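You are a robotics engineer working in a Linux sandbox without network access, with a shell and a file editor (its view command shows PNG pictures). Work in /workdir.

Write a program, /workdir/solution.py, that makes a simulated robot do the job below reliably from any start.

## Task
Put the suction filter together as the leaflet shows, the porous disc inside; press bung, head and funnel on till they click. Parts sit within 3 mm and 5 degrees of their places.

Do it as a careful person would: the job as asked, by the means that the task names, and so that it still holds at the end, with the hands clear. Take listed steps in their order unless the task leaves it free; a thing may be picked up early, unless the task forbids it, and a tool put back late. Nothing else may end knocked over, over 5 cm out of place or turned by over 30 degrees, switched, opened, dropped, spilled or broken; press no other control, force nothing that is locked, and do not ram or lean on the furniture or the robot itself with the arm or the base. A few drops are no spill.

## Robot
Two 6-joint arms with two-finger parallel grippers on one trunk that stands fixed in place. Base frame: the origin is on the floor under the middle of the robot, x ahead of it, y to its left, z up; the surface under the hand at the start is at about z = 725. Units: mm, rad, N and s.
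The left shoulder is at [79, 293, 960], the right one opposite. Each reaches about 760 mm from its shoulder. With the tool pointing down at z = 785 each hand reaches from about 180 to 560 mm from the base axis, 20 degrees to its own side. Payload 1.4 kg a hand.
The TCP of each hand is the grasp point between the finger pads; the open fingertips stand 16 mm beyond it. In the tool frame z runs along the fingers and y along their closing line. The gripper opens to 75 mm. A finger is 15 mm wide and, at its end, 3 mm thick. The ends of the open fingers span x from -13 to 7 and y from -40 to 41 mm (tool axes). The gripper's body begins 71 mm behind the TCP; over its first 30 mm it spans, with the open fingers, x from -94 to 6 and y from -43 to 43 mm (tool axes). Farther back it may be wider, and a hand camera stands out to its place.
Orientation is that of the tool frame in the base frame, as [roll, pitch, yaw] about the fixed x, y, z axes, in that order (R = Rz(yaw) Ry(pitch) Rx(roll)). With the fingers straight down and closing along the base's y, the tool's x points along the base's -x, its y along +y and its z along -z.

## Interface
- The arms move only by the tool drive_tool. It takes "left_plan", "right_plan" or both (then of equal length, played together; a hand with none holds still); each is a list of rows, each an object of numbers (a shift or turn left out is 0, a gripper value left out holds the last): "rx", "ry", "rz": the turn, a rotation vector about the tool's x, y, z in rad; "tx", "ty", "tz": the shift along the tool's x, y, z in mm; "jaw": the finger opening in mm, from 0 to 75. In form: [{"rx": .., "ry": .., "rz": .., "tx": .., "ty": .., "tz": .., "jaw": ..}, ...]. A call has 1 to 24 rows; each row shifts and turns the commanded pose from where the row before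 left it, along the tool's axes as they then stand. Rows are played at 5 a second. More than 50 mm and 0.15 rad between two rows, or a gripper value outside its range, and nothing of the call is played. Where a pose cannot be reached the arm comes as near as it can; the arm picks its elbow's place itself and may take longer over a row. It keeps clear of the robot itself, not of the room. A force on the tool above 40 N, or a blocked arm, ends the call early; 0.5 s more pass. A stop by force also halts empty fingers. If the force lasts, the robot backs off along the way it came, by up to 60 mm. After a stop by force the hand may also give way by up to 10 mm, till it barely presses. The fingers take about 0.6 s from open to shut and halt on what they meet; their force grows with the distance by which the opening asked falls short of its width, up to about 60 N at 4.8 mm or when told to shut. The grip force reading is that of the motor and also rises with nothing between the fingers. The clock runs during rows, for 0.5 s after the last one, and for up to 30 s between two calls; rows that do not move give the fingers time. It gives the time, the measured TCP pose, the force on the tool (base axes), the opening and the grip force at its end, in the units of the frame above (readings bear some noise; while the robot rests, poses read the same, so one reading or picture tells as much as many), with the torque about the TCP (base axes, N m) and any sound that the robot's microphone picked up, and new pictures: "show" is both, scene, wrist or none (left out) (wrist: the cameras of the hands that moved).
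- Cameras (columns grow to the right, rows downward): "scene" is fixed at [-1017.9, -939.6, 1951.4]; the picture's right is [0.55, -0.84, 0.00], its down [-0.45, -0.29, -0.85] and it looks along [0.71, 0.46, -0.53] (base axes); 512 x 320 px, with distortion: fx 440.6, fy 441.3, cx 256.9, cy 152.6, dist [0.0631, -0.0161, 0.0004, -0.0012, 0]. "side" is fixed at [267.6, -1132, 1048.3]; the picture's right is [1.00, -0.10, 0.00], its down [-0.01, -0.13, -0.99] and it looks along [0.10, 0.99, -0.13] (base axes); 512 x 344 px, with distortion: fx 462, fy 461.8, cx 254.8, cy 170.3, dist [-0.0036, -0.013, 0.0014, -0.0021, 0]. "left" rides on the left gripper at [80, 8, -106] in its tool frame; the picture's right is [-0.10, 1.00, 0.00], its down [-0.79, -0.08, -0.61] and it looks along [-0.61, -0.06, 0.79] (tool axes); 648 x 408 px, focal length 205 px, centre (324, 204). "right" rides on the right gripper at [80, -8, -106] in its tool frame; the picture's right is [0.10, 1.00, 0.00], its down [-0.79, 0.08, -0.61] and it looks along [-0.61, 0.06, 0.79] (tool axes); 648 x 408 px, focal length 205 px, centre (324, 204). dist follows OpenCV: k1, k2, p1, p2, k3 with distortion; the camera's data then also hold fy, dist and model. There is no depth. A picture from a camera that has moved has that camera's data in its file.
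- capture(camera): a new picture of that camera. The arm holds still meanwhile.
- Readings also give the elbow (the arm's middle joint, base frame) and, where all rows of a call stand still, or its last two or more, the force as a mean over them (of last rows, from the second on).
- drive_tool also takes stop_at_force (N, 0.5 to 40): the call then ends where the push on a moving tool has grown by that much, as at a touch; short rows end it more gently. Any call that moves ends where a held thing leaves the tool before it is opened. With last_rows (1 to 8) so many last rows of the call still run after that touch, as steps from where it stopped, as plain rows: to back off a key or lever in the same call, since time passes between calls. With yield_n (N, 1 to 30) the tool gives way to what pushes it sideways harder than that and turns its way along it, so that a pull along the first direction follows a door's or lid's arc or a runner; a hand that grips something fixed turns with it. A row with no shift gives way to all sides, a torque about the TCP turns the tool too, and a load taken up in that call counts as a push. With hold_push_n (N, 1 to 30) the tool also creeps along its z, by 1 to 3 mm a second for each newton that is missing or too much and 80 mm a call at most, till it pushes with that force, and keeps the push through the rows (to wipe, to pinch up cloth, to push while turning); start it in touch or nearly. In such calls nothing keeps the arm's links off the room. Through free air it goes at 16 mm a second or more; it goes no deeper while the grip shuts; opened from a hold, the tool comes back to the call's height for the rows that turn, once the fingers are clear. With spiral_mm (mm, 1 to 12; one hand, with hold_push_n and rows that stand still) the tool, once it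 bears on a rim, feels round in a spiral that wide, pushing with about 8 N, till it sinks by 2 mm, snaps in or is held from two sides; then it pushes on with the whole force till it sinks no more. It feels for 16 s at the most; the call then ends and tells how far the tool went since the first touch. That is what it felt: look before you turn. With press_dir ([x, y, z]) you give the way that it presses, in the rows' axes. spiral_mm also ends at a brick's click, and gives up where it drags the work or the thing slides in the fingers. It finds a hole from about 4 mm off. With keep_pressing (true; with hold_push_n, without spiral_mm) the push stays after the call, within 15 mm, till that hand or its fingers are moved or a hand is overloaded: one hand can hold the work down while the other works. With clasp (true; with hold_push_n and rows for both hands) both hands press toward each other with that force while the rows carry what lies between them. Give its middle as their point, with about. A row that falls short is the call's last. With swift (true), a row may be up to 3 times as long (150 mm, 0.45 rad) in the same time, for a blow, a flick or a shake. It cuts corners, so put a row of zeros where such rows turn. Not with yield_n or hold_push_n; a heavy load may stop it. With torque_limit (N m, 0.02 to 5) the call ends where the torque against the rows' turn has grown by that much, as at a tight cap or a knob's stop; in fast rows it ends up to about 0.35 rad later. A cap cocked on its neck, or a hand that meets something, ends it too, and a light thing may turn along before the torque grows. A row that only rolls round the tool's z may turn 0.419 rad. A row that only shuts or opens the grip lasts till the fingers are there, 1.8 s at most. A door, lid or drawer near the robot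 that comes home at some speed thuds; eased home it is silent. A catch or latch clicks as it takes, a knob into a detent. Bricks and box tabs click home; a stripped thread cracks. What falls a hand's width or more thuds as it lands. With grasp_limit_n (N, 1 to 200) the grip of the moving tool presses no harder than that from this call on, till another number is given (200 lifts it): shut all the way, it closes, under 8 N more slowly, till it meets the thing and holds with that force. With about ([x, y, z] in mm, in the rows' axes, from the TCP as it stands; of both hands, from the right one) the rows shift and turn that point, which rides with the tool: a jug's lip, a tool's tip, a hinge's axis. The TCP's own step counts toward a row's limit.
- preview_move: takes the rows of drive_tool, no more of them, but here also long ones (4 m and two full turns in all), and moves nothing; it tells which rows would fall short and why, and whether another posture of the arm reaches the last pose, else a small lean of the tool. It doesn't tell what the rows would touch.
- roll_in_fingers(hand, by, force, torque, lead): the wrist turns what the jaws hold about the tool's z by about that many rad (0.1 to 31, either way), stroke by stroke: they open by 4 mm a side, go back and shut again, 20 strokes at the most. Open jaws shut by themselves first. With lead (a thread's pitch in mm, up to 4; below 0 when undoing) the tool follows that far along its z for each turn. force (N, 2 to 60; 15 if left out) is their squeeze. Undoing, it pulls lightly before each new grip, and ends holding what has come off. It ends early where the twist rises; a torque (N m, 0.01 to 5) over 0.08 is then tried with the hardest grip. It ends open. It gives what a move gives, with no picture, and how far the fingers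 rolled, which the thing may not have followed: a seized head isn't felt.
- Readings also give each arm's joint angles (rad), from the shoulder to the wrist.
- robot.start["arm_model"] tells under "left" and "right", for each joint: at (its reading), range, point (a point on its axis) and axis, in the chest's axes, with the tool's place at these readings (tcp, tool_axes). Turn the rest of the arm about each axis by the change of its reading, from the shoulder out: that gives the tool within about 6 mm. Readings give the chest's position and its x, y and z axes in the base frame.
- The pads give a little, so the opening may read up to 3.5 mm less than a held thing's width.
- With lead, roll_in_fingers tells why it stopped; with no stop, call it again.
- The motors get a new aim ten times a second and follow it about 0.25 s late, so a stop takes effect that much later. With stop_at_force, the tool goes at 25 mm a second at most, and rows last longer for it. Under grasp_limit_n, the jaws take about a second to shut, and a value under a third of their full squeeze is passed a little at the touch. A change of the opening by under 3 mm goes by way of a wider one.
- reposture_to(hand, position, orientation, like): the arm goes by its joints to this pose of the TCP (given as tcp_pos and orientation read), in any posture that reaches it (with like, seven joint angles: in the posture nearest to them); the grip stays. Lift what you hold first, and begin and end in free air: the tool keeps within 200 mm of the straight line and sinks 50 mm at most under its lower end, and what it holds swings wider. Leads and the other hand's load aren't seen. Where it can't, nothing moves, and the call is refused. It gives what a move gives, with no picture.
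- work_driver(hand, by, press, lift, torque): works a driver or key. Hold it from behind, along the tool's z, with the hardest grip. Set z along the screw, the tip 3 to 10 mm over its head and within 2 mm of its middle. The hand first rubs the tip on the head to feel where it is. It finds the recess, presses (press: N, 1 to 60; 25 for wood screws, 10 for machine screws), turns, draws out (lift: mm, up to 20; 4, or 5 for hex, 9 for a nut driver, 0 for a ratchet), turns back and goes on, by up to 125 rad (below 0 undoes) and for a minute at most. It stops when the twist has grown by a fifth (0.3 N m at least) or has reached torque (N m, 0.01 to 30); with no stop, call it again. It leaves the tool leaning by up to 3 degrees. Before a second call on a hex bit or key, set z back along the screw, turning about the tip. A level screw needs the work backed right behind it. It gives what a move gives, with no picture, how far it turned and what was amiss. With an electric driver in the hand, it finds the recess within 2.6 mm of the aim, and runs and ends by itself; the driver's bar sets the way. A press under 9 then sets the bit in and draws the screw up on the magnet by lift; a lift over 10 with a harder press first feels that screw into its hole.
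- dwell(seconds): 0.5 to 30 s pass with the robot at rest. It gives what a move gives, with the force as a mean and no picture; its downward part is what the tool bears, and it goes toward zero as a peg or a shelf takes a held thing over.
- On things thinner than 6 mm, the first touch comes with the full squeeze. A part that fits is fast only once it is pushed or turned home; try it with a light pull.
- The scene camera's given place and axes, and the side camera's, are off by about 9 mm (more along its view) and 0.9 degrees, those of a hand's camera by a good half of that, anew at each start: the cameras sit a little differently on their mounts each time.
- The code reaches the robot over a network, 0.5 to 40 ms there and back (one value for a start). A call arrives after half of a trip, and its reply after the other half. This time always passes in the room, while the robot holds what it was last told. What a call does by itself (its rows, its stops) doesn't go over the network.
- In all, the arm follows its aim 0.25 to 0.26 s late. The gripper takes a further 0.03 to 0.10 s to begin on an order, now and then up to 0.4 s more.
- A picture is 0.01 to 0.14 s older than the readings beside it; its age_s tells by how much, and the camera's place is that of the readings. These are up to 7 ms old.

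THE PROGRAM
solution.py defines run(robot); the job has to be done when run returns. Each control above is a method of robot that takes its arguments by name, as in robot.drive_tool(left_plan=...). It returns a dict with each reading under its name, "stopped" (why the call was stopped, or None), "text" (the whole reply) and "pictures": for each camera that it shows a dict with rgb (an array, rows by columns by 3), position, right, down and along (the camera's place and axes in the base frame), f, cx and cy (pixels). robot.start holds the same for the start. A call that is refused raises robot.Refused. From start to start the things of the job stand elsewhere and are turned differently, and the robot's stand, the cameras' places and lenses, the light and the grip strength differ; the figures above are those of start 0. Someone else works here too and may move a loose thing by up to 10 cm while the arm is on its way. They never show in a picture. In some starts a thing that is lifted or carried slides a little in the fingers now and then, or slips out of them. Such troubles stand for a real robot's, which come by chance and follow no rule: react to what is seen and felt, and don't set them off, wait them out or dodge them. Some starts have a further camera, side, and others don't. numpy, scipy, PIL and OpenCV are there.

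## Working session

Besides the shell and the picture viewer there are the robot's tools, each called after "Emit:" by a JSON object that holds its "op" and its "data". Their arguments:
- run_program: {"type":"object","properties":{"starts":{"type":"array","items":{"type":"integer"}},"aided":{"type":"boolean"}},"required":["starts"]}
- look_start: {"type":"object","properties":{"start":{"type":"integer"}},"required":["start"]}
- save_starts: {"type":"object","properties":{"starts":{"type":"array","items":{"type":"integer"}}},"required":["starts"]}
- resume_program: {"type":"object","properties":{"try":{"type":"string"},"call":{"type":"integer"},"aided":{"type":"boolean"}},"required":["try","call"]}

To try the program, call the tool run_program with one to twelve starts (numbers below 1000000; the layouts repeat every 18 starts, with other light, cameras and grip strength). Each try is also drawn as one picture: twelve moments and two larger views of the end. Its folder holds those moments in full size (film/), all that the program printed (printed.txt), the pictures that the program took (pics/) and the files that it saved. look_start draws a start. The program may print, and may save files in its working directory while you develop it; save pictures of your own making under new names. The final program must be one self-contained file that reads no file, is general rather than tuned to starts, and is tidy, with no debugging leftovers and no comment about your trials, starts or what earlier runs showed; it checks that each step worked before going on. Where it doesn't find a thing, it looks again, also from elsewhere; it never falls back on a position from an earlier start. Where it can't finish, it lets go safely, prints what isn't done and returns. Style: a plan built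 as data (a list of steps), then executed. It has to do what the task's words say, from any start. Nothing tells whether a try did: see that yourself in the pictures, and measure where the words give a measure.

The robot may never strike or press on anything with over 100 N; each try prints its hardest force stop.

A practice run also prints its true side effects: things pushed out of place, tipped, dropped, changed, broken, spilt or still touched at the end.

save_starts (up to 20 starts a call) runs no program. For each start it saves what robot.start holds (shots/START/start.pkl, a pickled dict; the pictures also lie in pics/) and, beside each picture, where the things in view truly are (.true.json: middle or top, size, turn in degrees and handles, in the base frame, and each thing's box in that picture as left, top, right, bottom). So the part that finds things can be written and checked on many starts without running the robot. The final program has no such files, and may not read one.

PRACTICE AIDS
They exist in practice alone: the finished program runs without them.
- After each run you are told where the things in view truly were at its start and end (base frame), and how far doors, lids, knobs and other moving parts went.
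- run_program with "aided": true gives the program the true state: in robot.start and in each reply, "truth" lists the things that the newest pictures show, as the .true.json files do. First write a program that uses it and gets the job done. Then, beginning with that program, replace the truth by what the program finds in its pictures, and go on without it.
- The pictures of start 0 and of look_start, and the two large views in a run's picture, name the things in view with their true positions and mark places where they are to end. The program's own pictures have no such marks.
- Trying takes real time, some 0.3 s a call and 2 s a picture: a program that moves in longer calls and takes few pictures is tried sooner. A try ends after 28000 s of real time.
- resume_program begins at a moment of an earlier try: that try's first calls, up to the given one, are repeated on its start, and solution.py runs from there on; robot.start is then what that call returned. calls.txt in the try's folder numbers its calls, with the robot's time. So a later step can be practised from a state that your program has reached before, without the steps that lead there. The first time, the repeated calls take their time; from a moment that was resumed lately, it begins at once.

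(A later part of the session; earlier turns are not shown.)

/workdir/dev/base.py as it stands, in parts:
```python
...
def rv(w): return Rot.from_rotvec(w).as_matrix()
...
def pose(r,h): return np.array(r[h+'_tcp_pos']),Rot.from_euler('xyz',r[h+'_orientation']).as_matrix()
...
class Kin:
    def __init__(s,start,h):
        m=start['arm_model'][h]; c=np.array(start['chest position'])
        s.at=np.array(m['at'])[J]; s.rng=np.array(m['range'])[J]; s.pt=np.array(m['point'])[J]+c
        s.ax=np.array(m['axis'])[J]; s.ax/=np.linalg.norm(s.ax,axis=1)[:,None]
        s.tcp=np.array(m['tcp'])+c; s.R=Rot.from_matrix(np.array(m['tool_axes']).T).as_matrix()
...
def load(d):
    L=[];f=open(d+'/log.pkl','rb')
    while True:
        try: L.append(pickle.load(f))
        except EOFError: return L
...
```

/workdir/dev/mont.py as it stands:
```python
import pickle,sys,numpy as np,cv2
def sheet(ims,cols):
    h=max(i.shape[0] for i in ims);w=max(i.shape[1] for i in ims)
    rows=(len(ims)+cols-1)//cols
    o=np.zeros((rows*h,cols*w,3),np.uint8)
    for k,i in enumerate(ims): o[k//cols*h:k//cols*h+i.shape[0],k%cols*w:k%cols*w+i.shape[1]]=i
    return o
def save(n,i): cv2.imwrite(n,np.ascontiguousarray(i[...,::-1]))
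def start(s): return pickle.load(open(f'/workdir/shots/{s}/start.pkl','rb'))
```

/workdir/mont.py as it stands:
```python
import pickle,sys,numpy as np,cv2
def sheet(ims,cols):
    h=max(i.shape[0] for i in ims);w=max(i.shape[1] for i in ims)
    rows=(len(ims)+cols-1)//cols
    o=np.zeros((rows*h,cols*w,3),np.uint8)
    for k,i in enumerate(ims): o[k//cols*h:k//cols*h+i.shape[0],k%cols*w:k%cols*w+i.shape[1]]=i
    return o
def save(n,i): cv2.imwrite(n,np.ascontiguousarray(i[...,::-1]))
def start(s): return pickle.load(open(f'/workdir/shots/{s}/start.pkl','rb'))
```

View /workdir/v/a.png

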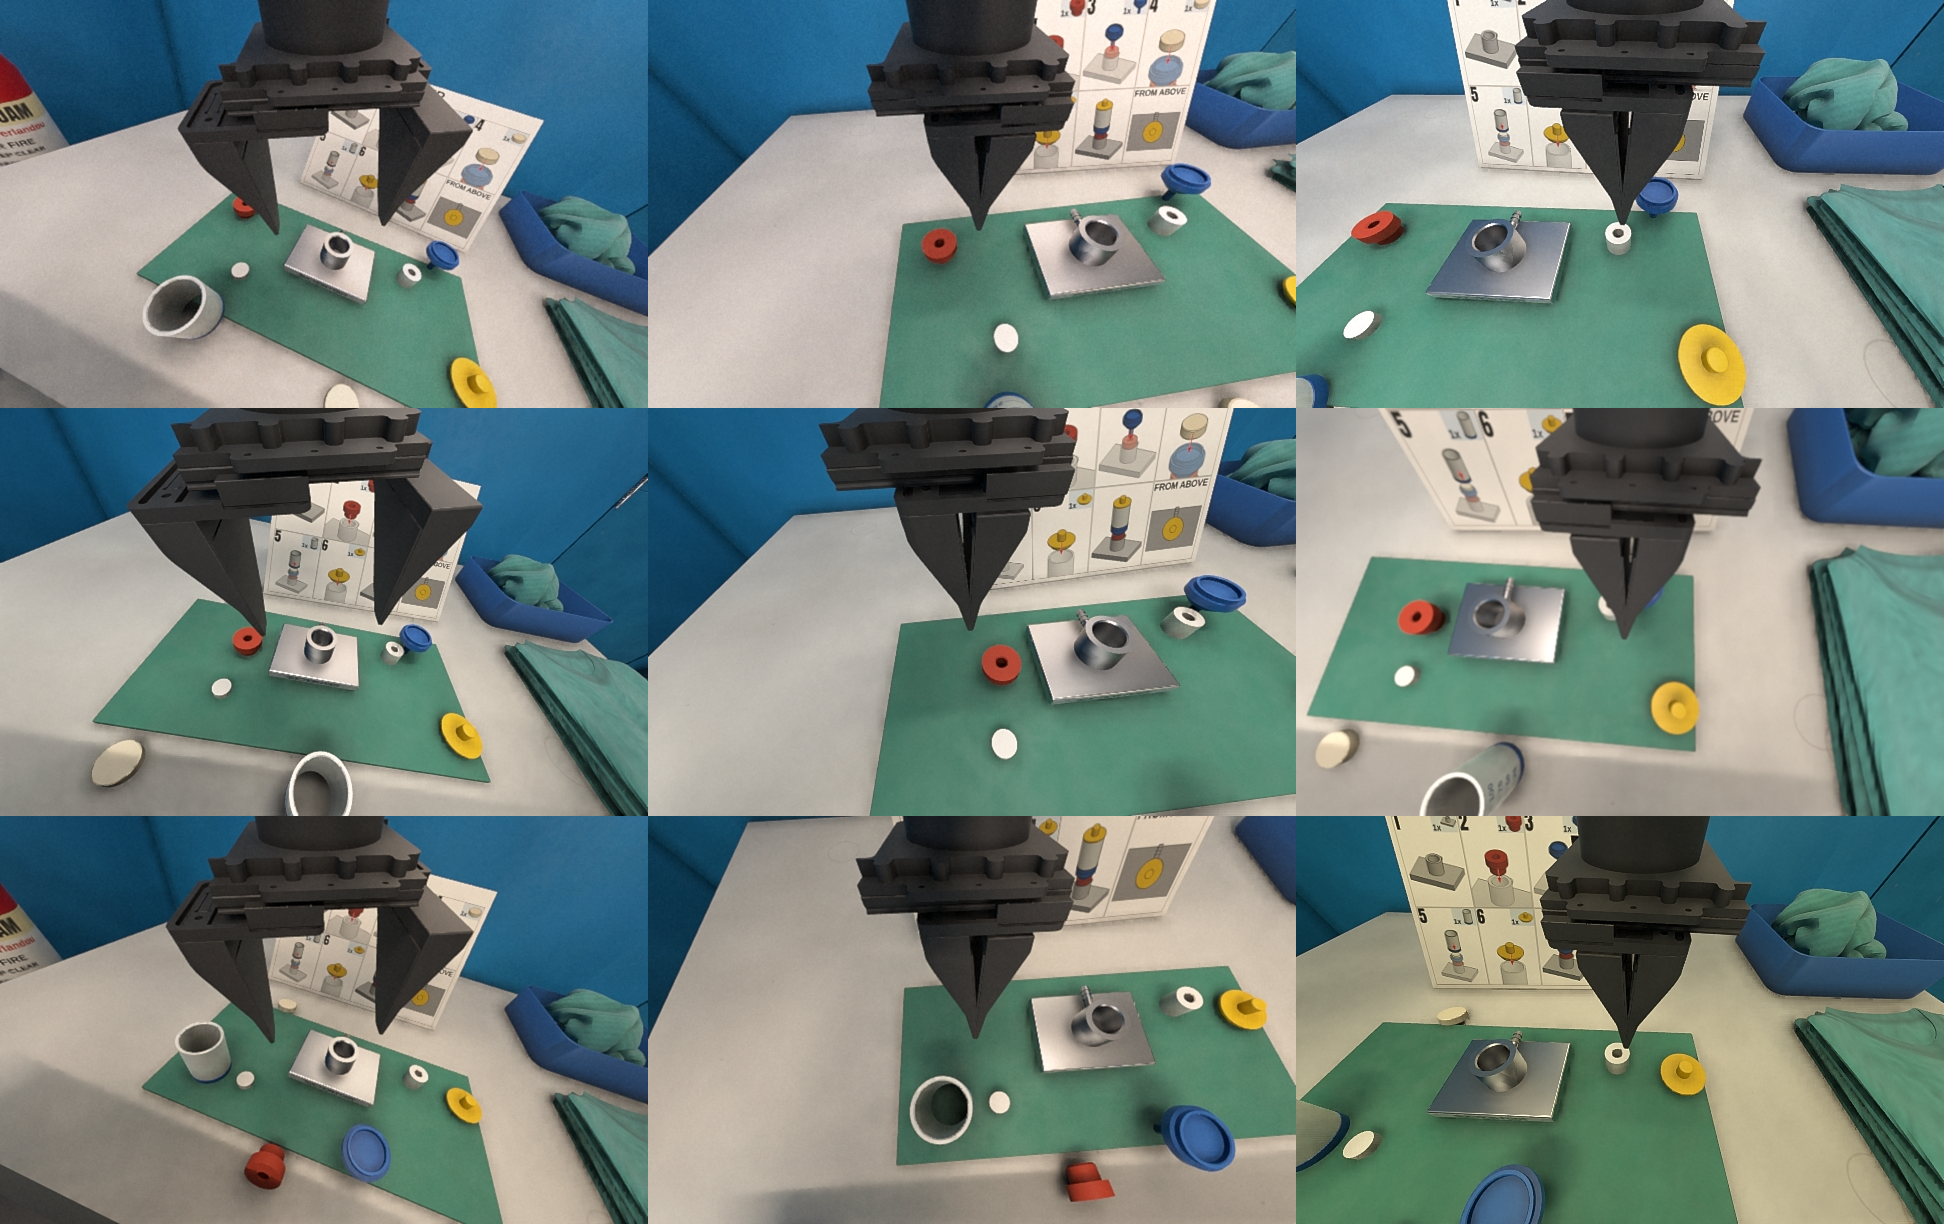

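```bash
cd /workdir/dev; cat > vis0.py <<'E'
from base import *
from mont import *
import cv2
from scipy.optimize import least_squares
class View:
    def __init__(s,pic):
        s.rgb=pic['rgb']; s.f=pic['f']; s.c=np.array([pic['cx'],pic['cy']])-.5
        s.R=Rot.from_matrix(np.array([pic['right'],pic['down'],pic['along']]).T).as_matrix(); s.p=np.array(pic['position'],float)
        s.R0,s.p0=s.R.copy(),s.p.copy()
        im=s.rgb.astype(np.float32)
        sm=cv2.resize(im,None,fx=.25,fy=.25,interpolation=cv2.INTER_AREA).reshape(-1,3)
        m=sm.min(1); pale=sm[(m>.65*sm.max(1))&(m>90)]
        w=np.median(pale/pale.mean(1,keepdims=True),0); s.level=np.percentile(pale.mean(1),70)
        s.w=w; s.im=(im/w*(200/s.level)).astype(np.float32)
    def proj(s,P):
        q=(np.asarray(P)-s.p)@s.R
        return s.c+s.f*q[...,:2]/np.maximum(q[...,2:],1)
    def ray(s,uv):
        uv=np.asarray(uv,float); d=np.concatenate([(uv-s.c)/s.f,np.ones(uv.shape[:-1]+(1,))],-1); return d@s.R.T
    def at_z(s,uv,z):
        d=s.ray(uv); return s.p+d*((z-s.p[2])/d[...,2:])
def samp(im,uv):
    uv=uv.astype(np.float32); return cv2.remap(im,uv[...,0],uv[...,1],cv2.INTER_LINEAR,borderValue=0)
def green(c):
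    r,g,b=c[...,0],c[...,1],c[...,2]; return (g>1.25*r)&(g>1.08*b)&(g>25)
def pale(c): return (c.min(-1)>.8*c.max(-1))&(c.min(-1)>85)
def board_edges(v,c,rad):
    P=[];T=[];N=[]
    for n,h,l in (((1,0),115,250),((-1,0),115,250),((0,1),250,115),((0,-1),250,115)):
        n=np.array([*n,0.]);t=np.array([-n[1],n[0],0]); m=np.array([c[0],c[1],733.])+n*h
        if (v.p-m)@n>0: m[2]=725
        s=np.arange(-l+5,l-4,5.)[:,None]; P.append(m+s*t);T.append(t+0*s);N.append(n+0*s)
    P,T,N=map(np.vstack,(P,T,N))
    u=v.proj(P); t=v.proj(P+T)-u; n=np.c_[-t[:,1],t[:,0]]; n/=np.linalg.norm(n,axis=1)[:,None]+1e-9; n*=np.sign(((v.proj(P+N)-u)*n).sum(1))[:,None]
    ok=(u>3).all(1)&(u<[644,404]).all(1)&(((P-v.p)@v.R)[:,2]>20); P,u,n=P[ok],u[ok],n[ok]
    if not len(P): return P,u,n
    s=np.arange(-rad-4,rad+4.1,.5); c=samp(v.im,u[:,None]+n[:,None]*s[:,None])
    good=green(c[:,:-16])&pale(c[:,16:])
    ch=c[...,0]; g=(ch[:,10:-6]-ch[:,6:-10]+ch[:,9:-7]-ch[:,7:-9]); sc=g*good; sc[:,[0,-1]]=0
    i=sc.argmax(1); k=np.arange(len(i)); ok=sc[k,i]>20; i=np.clip(i,1,g.shape[1]-2)
    a,b,d=g[k,i-1],g[k,i],g[k,i+1]; o=s[i+8]+.5*np.clip(.5*(a-d)/np.minimum(a-2*b+d,-1e-3),-1,1)
    return P[ok],(u+n*o[:,None])[ok],n[ok]
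def fit_board(v,c):
    x=np.zeros(6)
    def put(x): v.R=rv(x[:3])@v.R0; v.p=v.p0+x[3:]
    for rad in (40,20,8,3,3):
        P,u,n=board_edges(v,c,rad)
        def res(x):
            put(x); return np.r_[((v.proj(P)-u)*n).sum(1),x[:3]/.05*rad/20,x[3:]/15*rad/20]
        o=least_squares(res,x,loss='cauchy',f_scale=rad/6,x_scale=[.01]*3+[3]*3); x=o.x; put(x)
    v.obs=P,u,n; v.e=o.fun[:-6]; v.sd=np.sqrt(np.diag(np.linalg.inv(o.jac.T@o.jac+1e-9*np.eye(6))))
    return x
E
cat > cal1.py <<'E'
from vis0 import *
D=[]
for s in (0,3,11):
    L=load(f'../runs/003_start{s}')
    c=[t for t in L[0][2]['truth'] if t['name']=='filter set board'][0]['centre']
    for n,k,r in L[1:]:
        for h,pic in r['pictures'].items():
            v=View(pic); x=fit_board(v,c)
            q=np.array(r[h+'_joint angles'])[J]
            if len(D)%4==0: print(s,h,q.round(1),np.degrees(x[:3]).round(1),x[3:].round(1),len(v.e),np.median(abs(v.e)).round(2),(abs(v.e)>1).sum(),v.sd[3:].round(1),v.w.round(2),round(v.level))
            v.s,v.h,v.q,v.r,v.board=s,h,q,{a:b for a,b in r.items() if a!='pictures'},c; del v.im
            D.append(v)
pickle.dump(D,open('cal1.pkl','wb'))
E
time python3 cal1.py
```

```text
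0 left [-0.   0.9  1.1  1.5  1.5 -0.2] [ 1.8 -4.  -2.6] [-5.8  5.1  3.9] 209 0.06 1 [1.4 0.4 0.9] [1.04 0.99 0.96] 196
0 left [0.  0.7 1.2 1.1 1.4 1. ] [ 3.2 -3.  -1.3] [-14.4  -1.4   2.6] 97 0.06 0 [24.  18.5  6.5] [1.05 0.99 0.96] 195
0 left [ 0.2  0.6  1.3  1.1  1.7 -0.6] [ 1.6 -3.2 -1.8] [-4.6 -0.9 12.9] 171 0.08 2 [2.7 0.5 0.7] [1.04 0.99 0.97] 192
0 left [0.4 0.9 1.  0.9 1.4 0.5] [ 1.7 -4.2 -0.9] [-10.6   4.6   1.7] 106 0.08 0 [ 5.9 21.2  3.8] [1.06 1.   0.95] 198
0 left [ 0.3  0.7  1.3  1.3  1.6 -0.8] [ 0.4 -3.6 -2.3] [3.7 0.4 9. ] 133 0.05 2 [17.2  1.3  2.8] [1.04 0.99 0.96] 202
0 left [ 0.6  0.6  1.6  0.9  1.8 -0.3] [ 0.  -3.8 -2.1] [-4.7 -3.2  9.9] 160 0.06 1 [1.2 1.  1.1] [1.05 1.   0.95] 208
0 left [-0.   0.3  1.8  1.2  1.6  0.2] [ 2.3 -3.4 -2.4] [-9.5  3.1  6.6] 161 0.08 4 [49.9  1.7 68. ] [1.05 0.99 0.96] 209
0 left [0.3 0.6 1.4 1.1 1.6 0.3] [ 1.6 -3.8 -1.9] [-9.2  2.1  4.9] 189 0.06 0 [1.3 1.  1.1] [1.05 0.99 0.96] 202
0 right [0.7 0.6 1.5 1.2 1.7 0.8] [ 1.9 -3.4 -2.9] [-6.4  9.4 -9.6] 161 0.06 0 [0.7 1.6 1.1] [1.04 1.01 0.96] 218
0 right [0.3 0.7 1.4 0.7 1.6 0.9] [ 1.7 -2.2 -3.1] [ 3.4  6.9 -2.3] 74 0.06 0 [67.1 70.3 75.4] [1.04 1.01 0.96] 212
0 right [ 0.5  1.   0.5  1.3  1.6 -0.1] [ 4.6 -3.5 -2.4] [-4.5  3.   2.3] 114 0.05 0 [46.9 96.7 83.5] [1.03 1.   0.96] 214
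0 right [ 0.9  0.8  0.9  1.4  1.6 -0.1] [ 1.6 -2.2 -3.1] [-15.9   9.3  -7.9] 147 0.06 1 [2.  2.5 2. ] [1.03 1.01 0.96] 214
0 right [ 1.   0.5  1.4  1.1  1.8 -1. ] [ 2.1 -2.2 -3.3] [-17.8  -0.2  -5.7] 169 0.1 5 [7.8 5.6 4.6] [1.04 1.01 0.96] 188
0 right [0.6 0.5 1.3 1.1 1.5 1. ] [ 1.8 -1.8 -2.8] [-3.3 11.  -1.7] 193 0.06 0 [1.8 2.3 1.2] [1.03 1.01 0.96] 210
0 right [0.3 0.5 1.7 1.1 1.7 0.4] [ 0.7 -3.  -3.2] [-4.   8.4 -7.2] 150 0.08 0 [ 8.   1.4 12.7] [1.03 1.01 0.96] 208
0 right [0.4 0.8 1.2 1.2 1.6 0.4] [ 1.  -2.4 -3. ] [-4.9 11.2 -6.5] 131 0.09 0 [3.  3.9 2.9] [1.03 1.01 0.97] 202
3 left [ 0.3  0.7  1.4  1.3  1.5 -0.2] [ 2.7 -3.7 -1.4] [-8.6 -7.8 -7.5] 214 0.07 0 [1.9 0.4 0.9] [1.03 1.01 0.96] 170
3 left [0.3 0.6 1.3 1.  1.4 1. ] [ 1.9 -2.2 -0.1] [-5.  -7.6 -4.4] 101 0.05 0 [64.2 60.6 90.5] [1.04 1.01 0.95] 195
3 left [ 0.5  0.4  1.5  1.   1.7 -0.6] [ 1.8 -3.9  0.2] [-9.1 -9.2 -3.1] 186 0.08 1 [7.9 1.6 1.4] [1.03 1.01 0.97] 169
3 left [0.6 1.  0.8 1.  1.4 0.5] [ 0.8 -2.3  0.1] [-1.4  4.  -6.4] 101 0.07 0 [51.6 93.3 73.8] [1.04 1.01 0.95] 183
3 left [ 0.6  0.6  1.4  1.3  1.6 -0.8] [ 1.4 -5.2 -1. ] [-13.6  -8.6  -3.6] 144 0.07 1 [7.6 0.6 1.2] [1.03 1.01 0.96] 164
3 left [ 0.9  0.6  1.6  0.9  1.8 -0.4] [ 0.7 -4.6 -0.3] [-11.4  -7.9  -6.9] 153 0.08 0 [2.4 1.  2. ] [1.05 1.01 0.94] 169
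3 left [0.4 0.2 1.9 1.2 1.6 0.2] [ 2.4 -3.6 -1. ] [ -7.8  -7.6 -10.1] 213 0.07 12 [1.2 0.9 1.9] [1.03 1.01 0.96] 181
3 left [0.5 0.6 1.4 1.1 1.6 0.5] [ 2.2 -3.1 -0.2] [ -5.8  -8.9 -10.1] 162 0.06 0 [1.8 1.7 1.9] [1.03 1.01 0.96] 185
3 right [0.5 0.3 2.  1.  1.7 0.8] [-2.4  4.8 -1.6] [15.1 -2.4 10.5] 153 0.05 3 [1.7 2.  2.4] [1.07 1.01 0.93] 189
3 right [0.3 0.2 2.1 0.8 1.8 1. ] [-0.6  5.8 -1.4] [11.8 -2.1  7. ] 97 0.04 1 [2.8 2.8 1.7] [1.07 1.01 0.92] 188
3 right [ 0.3  0.7  1.5  1.2  1.4 -1. ] [-1.2  5.  -1.8] [ 5.  -4.8 10.6] 146 0.07 0 [2.8 0.5 0.8] [1.07 1.   0.92] 181
3 right [ 0.4  0.5  1.4  0.9  1.6 -0.1] [-1.2  5.5 -0.9] [5.1 0.1 2.3] 127 0.04 0 [45.6 94.4 81.3] [1.06 1.   0.93] 203
3 right [ 0.8  0.4  1.7  1.1  1.6 -0.1] [-4.   3.5 -1.5] [ 7.8 -8.  10.6] 188 0.06 1 [2.3 1.6 1.9] [1.07 1.   0.93] 186
3 right [ 0.9  0.2  1.9  1.   1.8 -0.9] [-4.   2.1 -1.5] [ -0.4 115.5   0.5] 121 0.08 3 [62.2 22.5 31.4] [1.07 1.01 0.93] 181
3 right [ 0.4  0.4  1.7  0.8  1.3 -1.1] [-1.3  5.4 -1.4] [ -1.2 -11.1   1.5] 175 0.05 0 [2.7 3.  1.1] [1.07 1.   0.93] 187
3 right [0.2 0.8 1.2 1.4 1.5 0.2] [-1.3  5.1 -1.4] [16.8  2.1 15.3] 232 0.11 1 [1.  1.2 0.9] [1.06 1.   0.94] 181
11 left [ 0.   0.7  1.5  1.3  1.5 -0.2] [ 2.1 -0.2  1.3] [-3.1 -1.   6.9] 223 0.09 6 [1.2 0.4 0.8] [1.07 1.01 0.93] 157
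11 left [0.  0.5 1.5 1.  1.4 1. ] [1.3 0.5 2. ] [-3.  -6.3  2.6] 100 0.05 4 [12.9 11.1  4.7] [1.08 1.01 0.91] 185
11 left [0.4 0.3 1.7 0.7 1.6 1. ] [ 0.5 -0.4  1.9] [-5.   1.3 -1.9] 95 0.06 4 [66.4 77.9 73.8] [1.08 1.01 0.91] 179
11 left [ 0.5  0.2  1.9  1.1  1.6 -0.1] [ 1.6 -1.4  1.3] [-5.   0.4  4.4] 195 0.05 1 [1.2 1.5 1.9] [1.07 1.01 0.93] 183
11 left [ 0.2  0.2  1.7  1.1  1.6 -0.3] [ 1.3 -0.1  2. ] [-6.6  0.2  5.1] 230 0.08 2 [1.7 0.7 1.3] [1.06 1.01 0.93] 167
11 left [0.5 0.5 1.7 1.2 1.6 1. ] [ 2.1 -1.4  1.4] [-2.8 -3.8  0. ] 171 0.09 1 [1.5 1.7 1.8] [1.08 1.01 0.91] 170
11 left [ 0.2  0.2  2.1  0.7  1.5 -0.1] [ 1.6 -0.1  1.7] [-5.7 -0.1  4.9] 202 0.07 3 [0.8 0.6 1.3] [1.07 1.01 0.93] 155
11 left [0.3 0.8 1.2 1.4 1.5 0.2] [ 2.3 -0.8  1.3] [-3.3 -2.6  4.7] 214 0.11 7 [1.4 1.  0.8] [1.07 1.01 0.93] 165
11 right [0.3 0.5 1.3 1.1 1.4 0.5] [ 0.2 -3.3 -3.8] [-7.2 12.   6.8] 131 0.07 6 [6.1 6.4 7.3] [1.1  1.05 0.85] 176
11 right [ 1.1  0.6  1.5  1.1  1.6 -1. ] [ 2.8 -2.5 -3.9] [-22.2  -4.9   4.8] 107 0.06 7 [3.4 2.3 2.4] [1.1  1.05 0.85] 163
11 right [0.8 0.7 1.3 1.4 1.6 1. ] [ 1.  -5.2 -3.5] [-9.9 19.2 -3.6] 199 0.07 3 [0.7 1.5 0.7] [1.11 1.05 0.85] 161
11 right [0.3 0.6 1.4 1.3 1.8 0.8] [-1.  -4.6 -3.5] [ 4.5 17.8 -2. ] 77 0.07 0 [81.9 47.6 89.4] [1.11 1.05 0.84] 172
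11 right [0.9 0.5 1.4 0.8 1.8 1. ] [ 3.  -2.6 -3.7] [-13.6  18.7   6.6] 125 0.07 2 [2.9 4.7 1.7] [1.09 1.05 0.86] 171
11 right [0.7 0.4 1.7 1.1 1.6 1. ] [ 0.7 -4.2 -3.6] [-8.7 17.2  1.9] 206 0.07 2 [0.7 1.4 0.7] [1.11 1.05 0.84] 171
11 right [ 0.6  0.6  1.4  0.9  1.3 -1.1] [ 1.5 -2.3 -3.6] [-20.9  -2.9   8.8] 152 0.1 5 [3.7 3.8 1.4] [1.11 1.05 0.84] 188
11 right [0.5 0.6 1.5 1.1 1.6 0.5] [ 0.3 -4.3 -3.6] [-10.7  15.5   1.8] 145 0.08 2 [2.  2.7 2.2] [1.11 1.05 0.85] 171
real	0m10.139s
user	0m7.906s
sys	0m1.105s
```

```bash
cd /workdir/dev; cat > cal2.py <<'E'
from vis0 import *
np.set_printoptions(suppress=True,linewidth=200)
D=pickle.load(open('cal1.pkl','rb'))
def grav(k,q):
    p,R,Jm,P,A=k.fk(q,True)
    ms=[(1,1.5,(P[1]+P[2])/2),(2,1.,(P[2]+P[3])/2),(3,.45,(P[3]+P[4])/2),(4,.4,(P[4]+P[5])/2),(5,.75,p+R@[-35,0,-110])]
    return np.array([sum(m*9.81e-3*np.cross(c-P[i],[0,0,-1])@A[i] for j,m,c in ms if j>=i) for i in range(6)])
if __name__=='__main__':
 for s in (0,3,11):
  for h in ('left','right'):
    k=Kin(start(s),h); V=[v for v in D if v.s==s and v.h==h]
    for i,v in enumerate(V):
        v.g=grav(k,v.q); v.tp,v.tR=pose(v.r,h); a,B,v.J,_,_=k.fk(v.q,True); v.fe=np.r_[a-v.tp,np.degrees(lg(B@v.tR.T))]
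        v.dirn=np.sign(v.q-V[i-1].q) if i<27 else V[26].dirn
    print(s,h,'fk err',np.abs([v.fe for v in V]).max(0).round(2),'cam in tool',np.mean([v.tR.T@(v.p0-v.tp) for v in V],0).round(2),np.std([v.tR.T@(v.p0-v.tp) for v in V],0).round(2))
    def cam(v,x):
        dq=x[:6]+x[6:12]*v.g+x[25:31]*v.dirn
        a,B=k.fk(v.q); a2,B2=k.fk(v.q+dq); 
        Rc=B2@rv(x[12:15])@B.T@v.R0; pc=a2+B2@(B.T@(v.p0-a)+x[15:18])
        Rb=rv(x[18:21]); return Rb@Rc,k.pt[0]+Rb@(pc-k.pt[0])+x[21:24]
    for name,sd in (('off',[.03]*6+[1e-6]*6+[.02]*3+[8]*3+[1e-6]*3+[1e-4]*3+[1e-6]+[1e-6]*6),
                    ('sag',[.03]*6+[.01]*6+[.02]*3+[8]*3+[1e-6]*3+[1e-4]*3+[1e-6]+[1e-6]*6),
                    ('+base,f',[.03]*6+[.01]*6+[.02]*3+[8]*3+[.01]*3+[5]*3+[.02]+[1e-6]*6),
                    ('+play',[.03]*6+[.01]*6+[.02]*3+[8]*3+[.01]*3+[5]*3+[.02]+[.01]*6)):
        sd=np.array(sd)
        def res(y):
            x=y*sd;o=[]
            for v in V:
                v.R,v.p=cam(v,x); v.f=204.9*(1+x[24]); P,u,n=v.obs; o.append(((v.proj(P[::3])-u[::3])*n[::3]).sum(1))
            return np.r_[np.concatenate(o),y*.3]
        o=least_squares(res,np.zeros(len(sd)),loss='soft_l1',f_scale=.5,max_nfev=15); x=o.x*sd
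        e=abs(o.fun[:-len(sd)])
        print('  ',name,np.percentile(e,[50,90,98]).round(2),'off',np.degrees(x[:6]).round(1),'k',np.degrees(x[7:12]).round(2),'cam',np.degrees(x[12:15]).round(1),x[15:18].round(1),'base',np.degrees(x[18:21]).round(1),x[21:24].round(1),x[24].round(4),np.degrees(x[25:]).round(2))
E
time python3 cal2.py
```

```text
0 left fk err [0.49 0.68 0.71 0.11 0.16 0.11] cam in tool [  79.47    7.69 -105.82] [0.19 0.18 0.16]
   off [0.55 2.32 3.9 ] off [ 0.9 -0.4  0.8 -2.4  1.8 -4.2] k [ 0. -0. -0.  0. -0.] cam [-0.5 -1.  -2.9] [  7.7  -4.5 -12.4] base [-0.  0.  0.] [-0. -0. -0.] 0.0 [-0.  0. -0.  0. -0. -0.]
   sag [0.44 1.55 3.03] off [ 0.8 -6.3  4.3 -3.3  1.5 -0.7] k [ 0.24 -0.17  1.47  5.24  0.61] cam [-0.7 -0.1  0.7] [ 2.4  3.1 -0.2] base [-0.  0.  0.] [-0. -0. -0.] 0.0 [ 0. -0.  0.  0. -0. -0.]
   +base,f [0.29 0.81 1.36] off [ 0.2 -0.4  0.7 -3.1  1.9 -1.9] k [ 0.04 -0.12  0.81  2.68 -0.79] cam [-0.3 -0.2 -0.1] [ 1.8  4.  -8.7] base [ 0.1 -0.6 -0. ] [-13.6  -5.3  -0.1] -0.003 [-0. -0. -0.  0. -0. -0.]
   +play [0.27 0.71 1.37] off [ 0.2 -0.1  0.6 -2.9  2.  -1.3] k [ 0.02 -0.16  0.6   0.78 -0.01] cam [-0.2 -0.4  0.4] [  1.5   5.3 -10.7] base [ 0.3 -0.4 -0. ] [-14.1  -5.4  -1.8] -0.0075 [-0.07 -0.04 -0.03 -0.01 -0.08 -0.02]
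0 right fk err [0.68 0.58 0.69 0.14 0.15 0.17] cam in tool [  79.67   -8.1  -106.13] [0.21 0.27 0.16]
   off [0.71 2.35 9.46] off [ 0.8 -1.   1.4 -2.2  0.7  2.6] k [ 0.  0. -0.  0.  0.] cam [-0.7 -0.2  1.4] [2.1 3.  2.2] base [-0.  0.  0.] [-0. -0.  0.] 0.0 [ 0.  0. -0.  0. -0. -0.]
   sag [0.45 2.19 9.94] off [ 0.6 -4.8  2.2 -4.   0.4  1.4] k [ 0.18  0.38 -0.22  0.72  1.7 ] cam [-0.2  0.3  2.3] [-2.   6.9  3.8] base [-0. -0.  0.] [-0. -0.  0.] 0.0 [ 0.  0.  0. -0. -0. -0.]
   +base,f [ 0.38  1.13 10.94] off [ 0.7  3.5 -2.  -3.7  0.5  4.3] k [-0.08  0.28  0.27  0.61 12.58] cam [-0.2  0.2 -0.5] [1.2 0.7 1.9] base [ 0.6 -1.4  0.1] [-13.1  -8.    7.2] 0.0097 [ 0.  0. -0. -0. -0. -0.]
   +play [ 0.35  1.08 11.39] off [ 0.6  1.9 -0.9 -3.5  0.4  5.1] k [-0.05  0.19  0.46  0.57  6.42] cam [-0.2  0.3 -1.3] [ 0.4 -1.1  3. ] base [ 0.3 -1.1  0.1] [-11.6  -6.3   4.9] 0.0077 [ 0.03  0.02 -0.   -0.01 -0.05 -0.13]
3 left fk err [0.65 0.97 0.52 0.15 0.12 0.11] cam in tool [  79.32    7.84 -105.76] [0.18 0.19 0.16]
   off [0.53 1.42 2.33] off [ 0.9  0.   0.9 -2.4  2.  -0.3] k [ 0.  0. -0. -0.  0.] cam [-1.3  0.2 -0.7] [ 0.5 -7.1 -1.8] base [ 0. -0.  0.] [-0. -0.  0.] 0.0 [-0. -0.  0. -0. -0. -0.]
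   sag [0.46 1.43 2.17] off [ 0.9 -2.7  2.2 -2.8  1.9 -0.8] k [ 0.11 -0.03  0.62  2.02 -0.01] cam [-1.5  0.6 -1.2] [-1.3 -8.9  3.9] base [ 0. -0. -0.] [-0. -0.  0.] 0.0 [ 0. -0.  0. -0. -0. -0.]
   +base,f [0.37 1.   1.52] off [ 0.6 -0.5  1.2 -2.9  2.2 -0.4] k [ 0.05 -0.03  0.53  1.59  2.09] cam [-0.9  0.5 -0.8] [-2.  -4.5  4.1] base [ 0.3 -1.1 -0.1] [-8.4 -2.9  0.4] -0.0039 [-0. -0.  0. -0. -0. -0.]
   +play [0.28 0.9  1.31] off [ 0.7 -0.2  0.7 -2.7  2.1  1.3] k [ 0.05 -0.01  0.61  1.13  1.59] cam [-0.9  0.4  0.9] [-2.6 -0.9  5.8] base [ 0.3 -1.2 -0.1] [-9.4 -1.8  1.4] -0.0045 [-0.01 -0.04  0.03 -0.   -0.07 -0.04]
3 right fk err [0.76 0.83 0.54 0.13 0.17 0.16] cam in tool [  79.35   -8.17 -106.09] [0.42 0.22 0.2 ]
   off [ 1.21  5.95 10.93] off [-2.6  5.2 -4.   4.7 -1.1 -4.3] k [-0.  0.  0. -0.  0.] cam [0.7 0.2 3.1] [ -3.1  11.4 -19.7] base [-0. -0. -0.] [ 0.  0. -0.] -0.0 [-0. -0.  0. -0.  0. -0.]
   sag [0.76 3.74 9.01] off [-1.2  9.9 -6.6  9.1  0.  -4.5] k [-0.38 -0.51  1.5  -2.19  4.95] cam [-0.1 -0.6  4.9] [ 3.  12.  -4.3] base [ 0. -0.  0.] [0. 0. 0.] -0.0 [-0. -0.  0. -0.  0. -0.]
   +base,f [0.43 1.32 2.08] off [ 0.3  1.3  0.8  5.5 -0.8  1.3] k [ 0.01 -0.11  0.81  1.45  0.05] cam [ 0.3 -0.3  0.5] [ 0.3  4.1 -2.5] base [ 0.5 -1.6  0. ] [25.7 -5.5 -3.3] 0.0027 [-0. -0. -0. -0. -0. -0.]
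   +play [0.36 1.02 1.58] off [-0.1  0.7  0.6  5.6 -0.9  0.8] k [ 0.03 -0.08  0.76  1.35  0.02] cam [ 0.3 -0.2  0.5] [-0.9  4.1 -1.8] base [ 0.2 -1.4 -0. ] [23.9 -3.3 -3.4] 0.0013 [-0.09 -0.02 -0.01 -0.05 -0.05  0.  ]
11 left fk err [0.58 0.63 0.62 0.1  0.12 0.15] cam in tool [  79.71    7.82 -105.79] [0.19 0.22 0.17]
   off [0.54 1.61 3.1 ] off [-0.1  1.1  0.3 -0.8  1.2  3.4] k [-0.  0.  0. -0.  0.] cam [-0.4  0.1  1.8] [  2.7   4.4 -14.1] base [ 0. -0.  0.] [ 0. -0. -0.] -0.0 [-0. -0.  0. -0.  0. -0.]
   sag [0.41 1.39 2.16] off [ 0.   1.6 -0.8  0.7  1.4  4.4] k [-0.05 -0.08  0.68  0.61  0.77] cam [-0.2 -0.3  2.6] [ 6.   6.9 -6. ] base [ 0. -0.  0.] [ 0. -0.  0.] -0.0 [-0. -0. -0.  0. -0. -0.]
   +base,f [0.24 0.76 1.37] off [ 0.2  0.2  0.9 -0.   1.4  4.6] k [ 0.03 -0.09  0.78  2.26 -3.19] cam [0.1 0.1 2.7] [ 2.9  9.1 -3.5] base [ 0.3 -1.1 -0. ] [ 1.6 -2.1 -1.3] -0.0051 [-0. -0. -0.  0. -0. -0.]
   +play [0.22 0.6  1.27] off [0.2 0.8 0.2 0.5 1.3 4.6] k [-0.   -0.12  0.61  0.5  -1.31] cam [ 0.2 -0.1  2.6] [ 4.2  9.1 -5.4] base [ 0.3 -1.1 -0. ] [ 0.7 -1.5 -3.9] -0.0034 [-0.08 -0.03 -0.01 -0.01 -0.09 -0.07]
11 right fk err [0.45 0.65 0.56 0.09 0.12 0.14] cam in tool [  79.56   -7.46 -106.15] [0.35 0.24 0.14]
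   off [0.87 2.78 4.37] off [ 0.8 -0.6  1.7 -3.3  0.7 -3.8] k [0. 0. 0. 0. 0.] cam [ 0.  -1.2  8.2] [  4.9  22.2 -13. ] base [-0.  0. -0.] [-0. -0.  0.] 0.0 [ 0.  0.  0. -0. -0. -0.]
   sag [0.75 2.51 4.39] off [ 0.7 -4.   3.7 -3.9  0.6 -0. ] k [ 0.17 -0.09  0.62  3.14 -0.23] cam [ 0.2 -0.7  4.2] [ 2.7 14.  -7.4] base [-0. -0. -0.] [-0. -0.  0.] 0.0 [ 0. -0.  0. -0. -0. -0.]
   +base,f [0.47 1.3  2.82] off [ 0.2 -1.   1.  -3.1  0.7  2.3] k [ 0.03 -0.14  0.98  1.92  3.2 ] cam [ 0.1 -0.6  1.6] [ 4.5  8.1 -7.3] base [-0.8 -0.6  0. ] [-12.4  -0.3   0.2] 0.0053 [-0. -0.  0. -0. -0. -0.]
   +play [0.31 1.15 2.6 ] off [-0.  -0.6 -0.3 -3.5  0.5  2.8] k [0.03 0.1  0.4  0.09 0.06] cam [ 0.  -0.6  1. ] [  3.5   6.1 -11.7] base [-1.  -0.8  0. ] [-15.4   0.4  -1.7] 0.005 [-0.11 -0.02  0.05 -0.03 -0.08 -0.11]
real	0m54.799s
user	1m24.760s
sys	0m0.274s
```

```bash
cd /workdir/dev; cat > cal3.py <<'E'
import os; os.environ['OMP_NUM_THREADS']='1'; os.environ['OPENBLAS_NUM_THREADS']='1'
from cal2 import *
names=dict(off=6,k=6,cr=3,ct=3,br=3,bt=3,f=1,play=6,alpha=1,poff=6,pk=6,gain=6,lin=9,c=2)
sl={};n=0
for a,b in names.items(): sl[a]=slice(n,n+b); n+=b
SD=dict(off=.04,k=.01,cr=.015,ct=8,br=.01,bt=20,f=.02,play=.005,alpha=.5,poff=.03,pk=.005,gain=.02,lin=.02,c=3)
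def rvs(w): return Rot.from_rotvec(w).as_matrix()
for s in (0,3,11):
  for h in ('left','right'):
    k=Kin(start(s),h); V=[v for v in D if v.s==s and v.h==h]
    for i,v in enumerate(V):
        v.g=grav(k,v.q); v.tp,v.tR=pose(v.r,h); a,B,v.J,_,_=k.fk(v.q,True)
        v.dirn=np.sign(v.q-V[i-1].q) if i<27 else V[26].dirn
    V=[v for v in V[1:27] if abs(v.p-v.p0).max()<30]
    G,Q,JJ,TP,R0,P0,DI=[np.array([getattr(v,a) for v in V]) for a in ('g','q','J','tp','R0','p0','dirn')]
    idx=np.concatenate([np.full((abs(v.e)<.6).sum(),i) for i,v in enumerate(V)]); P,U,N=[np.vstack([v.obs[j][abs(v.e)<.6] for v in V]) for j in range(3)]
    print(s,h,G.mean(0).round(2))
    for use in ('off cr ct bt','off cr ct bt k','off cr ct bt k br','off cr ct bt k alpha','off cr ct bt k gain','off cr ct bt k play','off cr ct bt k f c','off cr ct bt k lin','off cr ct bt k poff pk','off cr ct bt k br gain play f c alpha lin'):
        sd=np.zeros(n)
        for a in use.split(): sd[sl[a]]=SD[a]
        act=sd>0
        def X(y):
            x=np.zeros(n); x[act]=y*sd[act]; return {a:x[b] for a,b in sl.items()}
        def res(y):
            x=X(y)
            dq=x['off']+x['k']*G+x['play']*DI+x['gain']*(Q-Q.mean(0))
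            w=np.einsum('nij,nj->ni',JJ[:,3:],dq)+x['br']; t=np.einsum('nij,nj->ni',JJ[:,:3],dq*(1+x['alpha'])+x['poff']+x['pk']*G)+x['bt']+np.cross(x['br'],TP-k.pt[0])+(TP-TP.mean(0))@x['lin'].reshape(3,3).T
            E=rvs(w); R=E@R0@rv(x['cr']); p=TP+t+np.einsum('nij,nj->ni',E,P0-TP+R0@x['ct'])
            q=np.einsum('ni,nij->nj',P-p[idx],R[idx]); u=np.array([323.5,203.5])+x['c']+204.9*(1+x['f'])*q[:,:2]/q[:,2:]
            return np.r_[((u-U)*N).sum(1),y*.5]
        o=least_squares(res,np.zeros(act.sum()),loss='soft_l1',f_scale=.5,max_nfev=25); x=X(o.x)
        e=abs(o.fun[:-act.sum()])
        print('  ',np.percentile(e,[50,90,98]).round(2),*[f"{a}={(np.degrees(x[a]).round(2) if a in 'off k cr br play poff pk'.split() else x[a].round(1) if a in ('ct','bt','c') else x[a].round(3))}" for a in (use.split() if len(use.split())<6 or len(use.split())>9 else use.split()[4:])])
E
time python3 cal3.py
```

```text
0 left [ 0.    9.3   5.36  0.28  0.01 -0.  ]
   [0.35 0.99 1.39] off=[ 0.23  0.13 -0.13 -2.61  2.03 -9.97] cr=[-0.46  5.42 -6.1 ] ct=[-15.2   9.4 -14.2] bt=[-10.6  -4.6  -3.7]
   [0.32 0.93 1.31] off=[  0.37  -1.7    1.39  -2.59   2.14 -17.66] cr=[ -0.17  10.3  -12.18] ct=[-31.9  10.5  -6.1] bt=[-9.  -4.2 -2.7] k=[ 0.    0.07 -0.16  0.74  2.23  0.03]
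   [0.29 0.81 1.21] k=[ 0.    0.04 -0.14  0.5   1.82  0.21] br=[ 0.28 -0.42  0.17]
   [0.32 0.91 1.26] k=[-0.    0.06 -0.26  0.8   2.33 -0.16] alpha=[-0.156]
   [0.28 0.82 1.29] k=[-0.    0.28 -0.23  0.61  0.09  2.16] gain=[ 0.005 -0.015  0.009 -0.002 -0.02   0.001]
   [0.3  0.71 1.42] k=[-0.    0.05 -0.17  0.71  0.84 -0.16] play=[-0.04 -0.04 -0.03 -0.03 -0.09 -0.05]
   [0.32 0.91 1.34] k=[-0.    0.07 -0.16  0.79  2.42 -0.82] f=[-0.002] c=[-0.2 -0.6]
   [0.29 0.81 1.07] k=[-0.    0.13 -0.18  1.02  2.24  0.09] lin=[ 0.018 -0.004  0.016 -0.003  0.007 -0.018 -0.001  0.002 -0.001]
   [0.33 0.9  1.27] k=[ 0.    0.07 -0.48  1.05  2.17 -0.47] poff=[-0.16 -0.76  0.08 -1.01 -0.42  2.26] pk=[-0.   -0.    0.39 -0.79 -1.62 -0.07]
   [0.2  0.53 1.14] off=[ 1.08  1.31  0.4  -2.52  1.89 -3.85] cr=[-0.66  1.87 -1.78] ct=[ -1.3   6.6 -13.5] bt=[-9.3 -3.5 -4.3] k=[ 0.   -0.12 -0.1   0.42 -0.77 -0.1 ] br=[ 0.28 -0.48  0.42] gain=[ 0.006  0.009 -0.018 -0.013 -0.012  0.   ] play=[-0.12 -0.05 -0.03 -0.02 -0.05 -0.02] f=[-0.] c=[-0.2  0.4] alpha=[-0.137] lin=[ 0.023 -0.014  0.001  0.005  0.01  -0.009 -0.002 -0.006  0.016]
0 right [ 0.   10.28  5.32  0.27 -0.01  0.  ]
   [ 0.52  1.46 11.23] off=[ 0.7  -0.01  0.55 -3.11  0.28  8.5 ] cr=[ 0.25  3.09 -3.48] ct=[-8.6  1.7 -0.1] bt=[-6.5 -5.9  0.7]
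   [ 0.46  1.42 11.06] off=[ 0.61  0.88 -0.76 -3.73  0.3   5.8 ] cr=[ 0.18  1.39 -1.48] ct=[-2.2 -0.7  1.8] bt=[-8.3 -5.8  8. ] k=[ 0.   -0.03  0.26  0.08 -0.07  7.78]
   [ 0.38  1.19 11.55] k=[-0.   -0.07  0.15  0.35  0.38  9.79] br=[ 0.3  -1.23  0.64]
   [ 0.5   1.35 10.43] k=[-0.    0.02  0.21  0.   -0.34 10.31] alpha=[0.354]
   [ 0.45  1.44 10.48] k=[-0.   -0.62  1.14 -0.05 -7.7  14.05] gain=[ 0.003  0.09   0.012  0.006 -0.073 -0.   ]
   [ 0.45  1.3  11.26] k=[ 0.    0.01  0.29  0.11 -0.25  8.01] play=[ 0.03  0.04  0.05 -0.   -0.05 -0.04]
   [ 0.46  1.34 10.88] k=[ 0.   -0.01  0.15 -0.04 -1.15 15.19] f=[0.017] c=[-1.   1.6]
   [0.41 1.34 7.8 ] k=[-0.    0.06  0.98 -0.81  0.65  3.67] lin=[-0.003 -0.022  0.003  0.011  0.003  0.01   0.032  0.01   0.032]
   [ 0.41  1.41 10.11] k=[-0.    0.11  1.55 -1.13 -1.16  6.06] poff=[0.88 3.08 4.96 2.12 0.07 1.16] pk=[-0.   -0.17 -1.66 -0.15 -4.1   0.16]
   [0.3  1.08 8.52] off=[ 0.14 -4.53 -4.28 -0.38  0.16  2.46] cr=[-0.45 -0.31  0.82] ct=[ 1.6 -3.6  2.4] bt=[-15.3  -5.3 -17. ] k=[-0.    0.39  0.58  0.11 -0.7   1.25] br=[ 0.12 -1.19  0.03] gain=[-0.005 -0.003  0.035  0.02  -0.018 -0.003] play=[ 0.01 -0.    0.02  0.01 -0.03 -0.02] f=[0.012] c=[-0.5  2.9] alpha=[0.873] lin=[-0.026 -0.023  0.043 -0.004 -0.004  0.023  0.02   0.013 -0.026]
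3 left [ 0.    9.44  5.37  0.28  0.01 -0.  ]
   [0.48 1.36 1.79] off=[  0.66   0.39   0.43  -2.34   2.3  -10.7 ] cr=[ 0.63  7.58 -8.06] ct=[-27.4   6.9   1.3] bt=[-4.4 -1.8 -0.3]
   [0.41 1.33 1.95] off=[  0.73  -0.89   0.88  -2.75   2.33 -10.7 ] cr=[ 0.87  7.66 -8.09] ct=[-27.8   3.6   6.9] bt=[-3.9 -1.7  4.3] k=[0.   0.05 0.06 0.56 1.86 1.06]
   [0.37 0.92 1.41] k=[ 0.    0.06 -0.03  0.28  0.64  2.19] br=[ 0.62 -1.01  0.03]
   [0.4  1.37 1.87] k=[0.   0.04 0.04 0.59 1.79 0.74] alpha=[-0.11]
   [0.38 1.16 1.71] k=[ 0.    0.21  0.08  0.25 -0.98  8.97] gain=[ 0.015  0.007  0.012 -0.005 -0.025  0.003]
   [0.35 1.27 1.71] k=[-0.    0.04 -0.06  0.86  0.19  1.22] play=[-0.04  0.02  0.04  0.04 -0.13 -0.09]
   [0.41 1.32 1.88] k=[-0.    0.04  0.07  0.79  2.87 -1.38] f=[-0.013] c=[-0.3 -2.5]
   [0.37 1.07 1.55] k=[-0.    0.16  0.09  0.47  0.79  5.36] lin=[ 0.019  0.004 -0.002 -0.008  0.011 -0.025  0.016  0.003  0.011]
   [0.41 1.11 1.79] k=[-0.    0.16 -1.54  2.42  0.67  4.39] poff=[-0.77 -5.1  -2.27 -5.19 -1.66 75.87] pk=[-0.    0.01  2.05 -2.89 -0.09 -0.16]
   [0.22 0.62 0.94] off=[ 1.15 -0.76 -0.92 -0.23  2.02  0.59] cr=[0.51 0.87 0.47] ct=[-4.   1.7  1.9] bt=[ -5.3  -0.3 -15.2] k=[ 0.    0.05  0.04 -0.34  0.49 -0.51] br=[ 0.11 -1.3   0.08] gain=[ 0.01  -0.004 -0.015 -0.031  0.001  0.   ] play=[-0.11 -0.02  0.03  0.03 -0.04 -0.03] f=[-0.002] c=[-0.6 -0.2] alpha=[0.055] lin=[ 0.019 -0.02   0.007  0.001  0.009 -0.026 -0.001 -0.004  0.007]
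3 right [ 0.    8.22  5.08  0.13 -0.01  0.  ]
   [0.52 1.46 2.18] off=[ 0.09 -0.55  1.26  5.48 -0.72 -0.87] cr=[-0.35 -1.69  1.79] ct=[ 8.   6.3 -6.9] bt=[29.6 -2.8 -6.5]
   [0.44 1.1  1.73] off=[-0.06 -1.91  2.55  5.42 -1.17 -8.43] cr=[-0.1  -6.35  7.58] ct=[24.1  2.5  3.8] bt=[30.5 -2.7  1. ] k=[-0.    0.08 -0.22  1.36  2.52  0.08]
   [0.4  1.02 1.47] k=[-0.    0.03 -0.19  1.21  2.07  0.12] br=[ 0.24 -1.19  0.27]
   [0.43 1.1  1.73] k=[-0.    0.07 -0.25  1.35  2.45 -0.06] alpha=[0.048]
   [0.41 1.12 1.82] k=[ 0.   -0.07  0.01  0.73  4.41  0.05] gain=[ 0.002  0.021 -0.003 -0.01   0.019  0.   ]
   [0.39 1.07 1.88] k=[ 0.    0.07 -0.27  1.3   2.32 -0.43] play=[-0.06 -0.04 -0.05 -0.05 -0.01  0.03]
   [0.4  1.06 1.87] k=[-0.    0.08 -0.1   1.34  3.15 -0.82] f=[-0.005] c=[ 0.1 -2.1]
   [0.37 1.03 1.72] k=[-0.    0.02 -0.1   1.16  1.57 -1.02] lin=[ 0.     0.006  0.016 -0.007 -0.02   0.001  0.005 -0.003  0.008]
   [0.38 1.04 1.65] k=[-0.    0.15  0.13  1.15  0.88 -0.39] poff=[-0.1  -0.44  1.46  1.45  0.19 13.13] pk=[-0.   -0.11 -0.39  0.69  6.78  0.23]
   [0.24 0.76 1.18] off=[-0.26  5.11  2.04  3.68 -1.3  -2.54] cr=[ 0.47 -2.98  3.37] ct=[11.8  6.3  0.3] bt=[31.  -4.9 -0.4] k=[ 0.   -0.55  0.18 -0.25  1.41 -4.15] br=[ 0.23 -1.87  0.75] gain=[-0.002  0.042 -0.042 -0.039 -0.    -0.001] play=[-0.1  -0.04 -0.02 -0.06 -0.02  0.02] f=[-0.01] c=[ 0.2 -2.3] alpha=[0.063] lin=[ 0.031  0.017 -0.008 -0.025  0.02  -0.039  0.001  0.008  0.025]
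11 left [ 0.    8.36  5.3   0.29  0.01 -0.  ]
   [0.39 1.16 1.67] off=[  0.27   0.35   0.25   0.48   1.37 -18.3 ] cr=[ -0.17  12.52 -15.91] ct=[-42.7  11.6  -6.2] bt=[ 6.2 -1.1 -4. ]
   [0.37 1.08 1.63] off=[  0.27  -1.15   1.56   0.3    1.29 -16.69] cr=[  0.04  11.57 -14.56] ct=[-39.6   5.7  -0.6] bt=[ 6.8 -1.   0.4] k=[-0.    0.06 -0.15  0.98  2.17  2.7 ]
   [0.26 0.75 1.14] k=[-0.    0.03 -0.1   0.96  2.5  -2.77] br=[ 0.14 -1.25  2.03]
   [0.35 1.06 1.6 ] k=[-0.    0.07 -0.18  1.05  2.01  3.  ] alpha=[-0.372]
   [0.3  0.9  1.49] k=[ 0.    0.2  -0.04  1.59  5.61  4.24] gain=[0.009 0.009 0.016 0.015 0.021 0.003]
   [0.29 0.97 1.46] k=[-0.    0.02 -0.17  0.94  0.61  3.37] play=[-0.09  0.01 -0.    0.01 -0.11 -0.1 ]
   [0.36 1.04 1.69] k=[ 0.    0.06 -0.13  1.19  3.09 -0.18] f=[-0.008] c=[ 0.  -1.8]
   [0.32 0.83 1.2 ] k=[-0.    0.07 -0.13  1.26  1.94  0.78] lin=[ 0.012 -0.002  0.001 -0.003 -0.01  -0.01   0.003  0.004  0.   ]
   [0.34 1.1  1.55] k=[ 0.    0.02 -0.04  1.03  2.76  0.5 ] poff=[-0.53 -0.02  0.69  0.36 -1.19 -6.18] pk=[ 0.    0.03 -0.21  0.37 -0.14 -0.07]
   [0.17 0.46 0.69] off=[ 0.39 -1.15 -0.32  1.16  1.1   0.23] cr=[-0.21  1.15 -1.47] ct=[-1.7 -3.1 -7.3] bt=[-0.1  0.3 -3.2] k=[ 0.    0.28 -0.22  0.79  2.69 -0.08] br=[ 0.36 -1.15  0.07] gain=[ 0.006 -0.03   0.005 -0.001  0.016  0.   ] play=[-0.1  -0.04 -0.02 -0.   -0.07 -0.02] f=[0.002] c=[0.1 0.5] alpha=[0.197] lin=[ 0.001 -0.011  0.002  0.003 -0.007 -0.     0.008 -0.013 -0.004]
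11 right [ 0.    9.33  5.21  0.18 -0.03  0.  ]
   [0.62 1.83 2.72] off=[ 0.51  0.47 -0.3  -3.03  0.8   5.72] cr=[-0.85  0.94 -1.18] ct=[  1.1   6.  -14.2] bt=[-9.  -4.3 -3.2]
   [0.54 1.65 2.58] off=[ 0.42  2.74 -1.33 -3.18  0.79  9.28] cr=[-0.96  3.2  -4.07] ct=[-7.3 -0.7 -8.3] bt=[-12.3  -5.    9.4] k=[-0.   -0.1  -0.02  0.95  1.73 13.42]
   [0.39 1.26 2.18] k=[-0.    0.01 -0.15  0.83  0.79  5.4 ] br=[-0.72 -1.01  0.69]
   [0.53 1.64 2.54] k=[ 0.   -0.11 -0.08  1.03  1.66 14.92] alpha=[-0.064]
   [0.5  1.62 2.65] k=[-0.    0.22 -0.3   2.19  0.93 12.21] gain=[-0.003 -0.024  0.018  0.029 -0.01  -0.002]
   [0.45 1.4  2.34] k=[ 0.   -0.13  0.25  0.48  0.96 13.67] play=[-0.1   0.01  0.03 -0.04 -0.06 -0.15]
   [0.5  1.59 2.64] k=[ 0.   -0.08  0.16  1.06  2.81 12.44] f=[0.004] c=[ 0.2 -2.4]
   [0.43 1.31 2.09] k=[-0.    0.12  0.18  0.69  1.58 10.55] lin=[ 0.027 -0.005  0.032  0.018  0.014  0.054  0.026 -0.007  0.02 ]
   [0.51 1.33 2.26] k=[ 0.   -0.08  1.15  0.87 -1.89  6.87] poff=[-1.18  1.34  5.05  0.87 -1.99  2.33] pk=[ 0.    0.19 -1.92 -1.59 -0.16 -0.04]
   [0.27 0.79 1.25] off=[-0.09 -5.16  0.25 -2.01  0.35  2.46] cr=[-0.76 -1.11  1.29] ct=[  5.6   8.3 -15.8] bt=[-11.8   0.4 -22.9] k=[0.   0.31 0.05 0.42 0.79 0.97] br=[-1.11 -0.93  0.42] gain=[ 0.003 -0.02   0.006  0.008  0.018 -0.002] play=[-0.08 -0.03 -0.   -0.02 -0.08 -0.17] f=[0.007] c=[-1.1  1.2] alpha=[0.416] lin=[ 0.008  0.008  0.034  0.005  0.002  0.047 -0.01  -0.005  0.006]
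real	0m17.138s
user	0m16.837s
sys	0m0.238s
```

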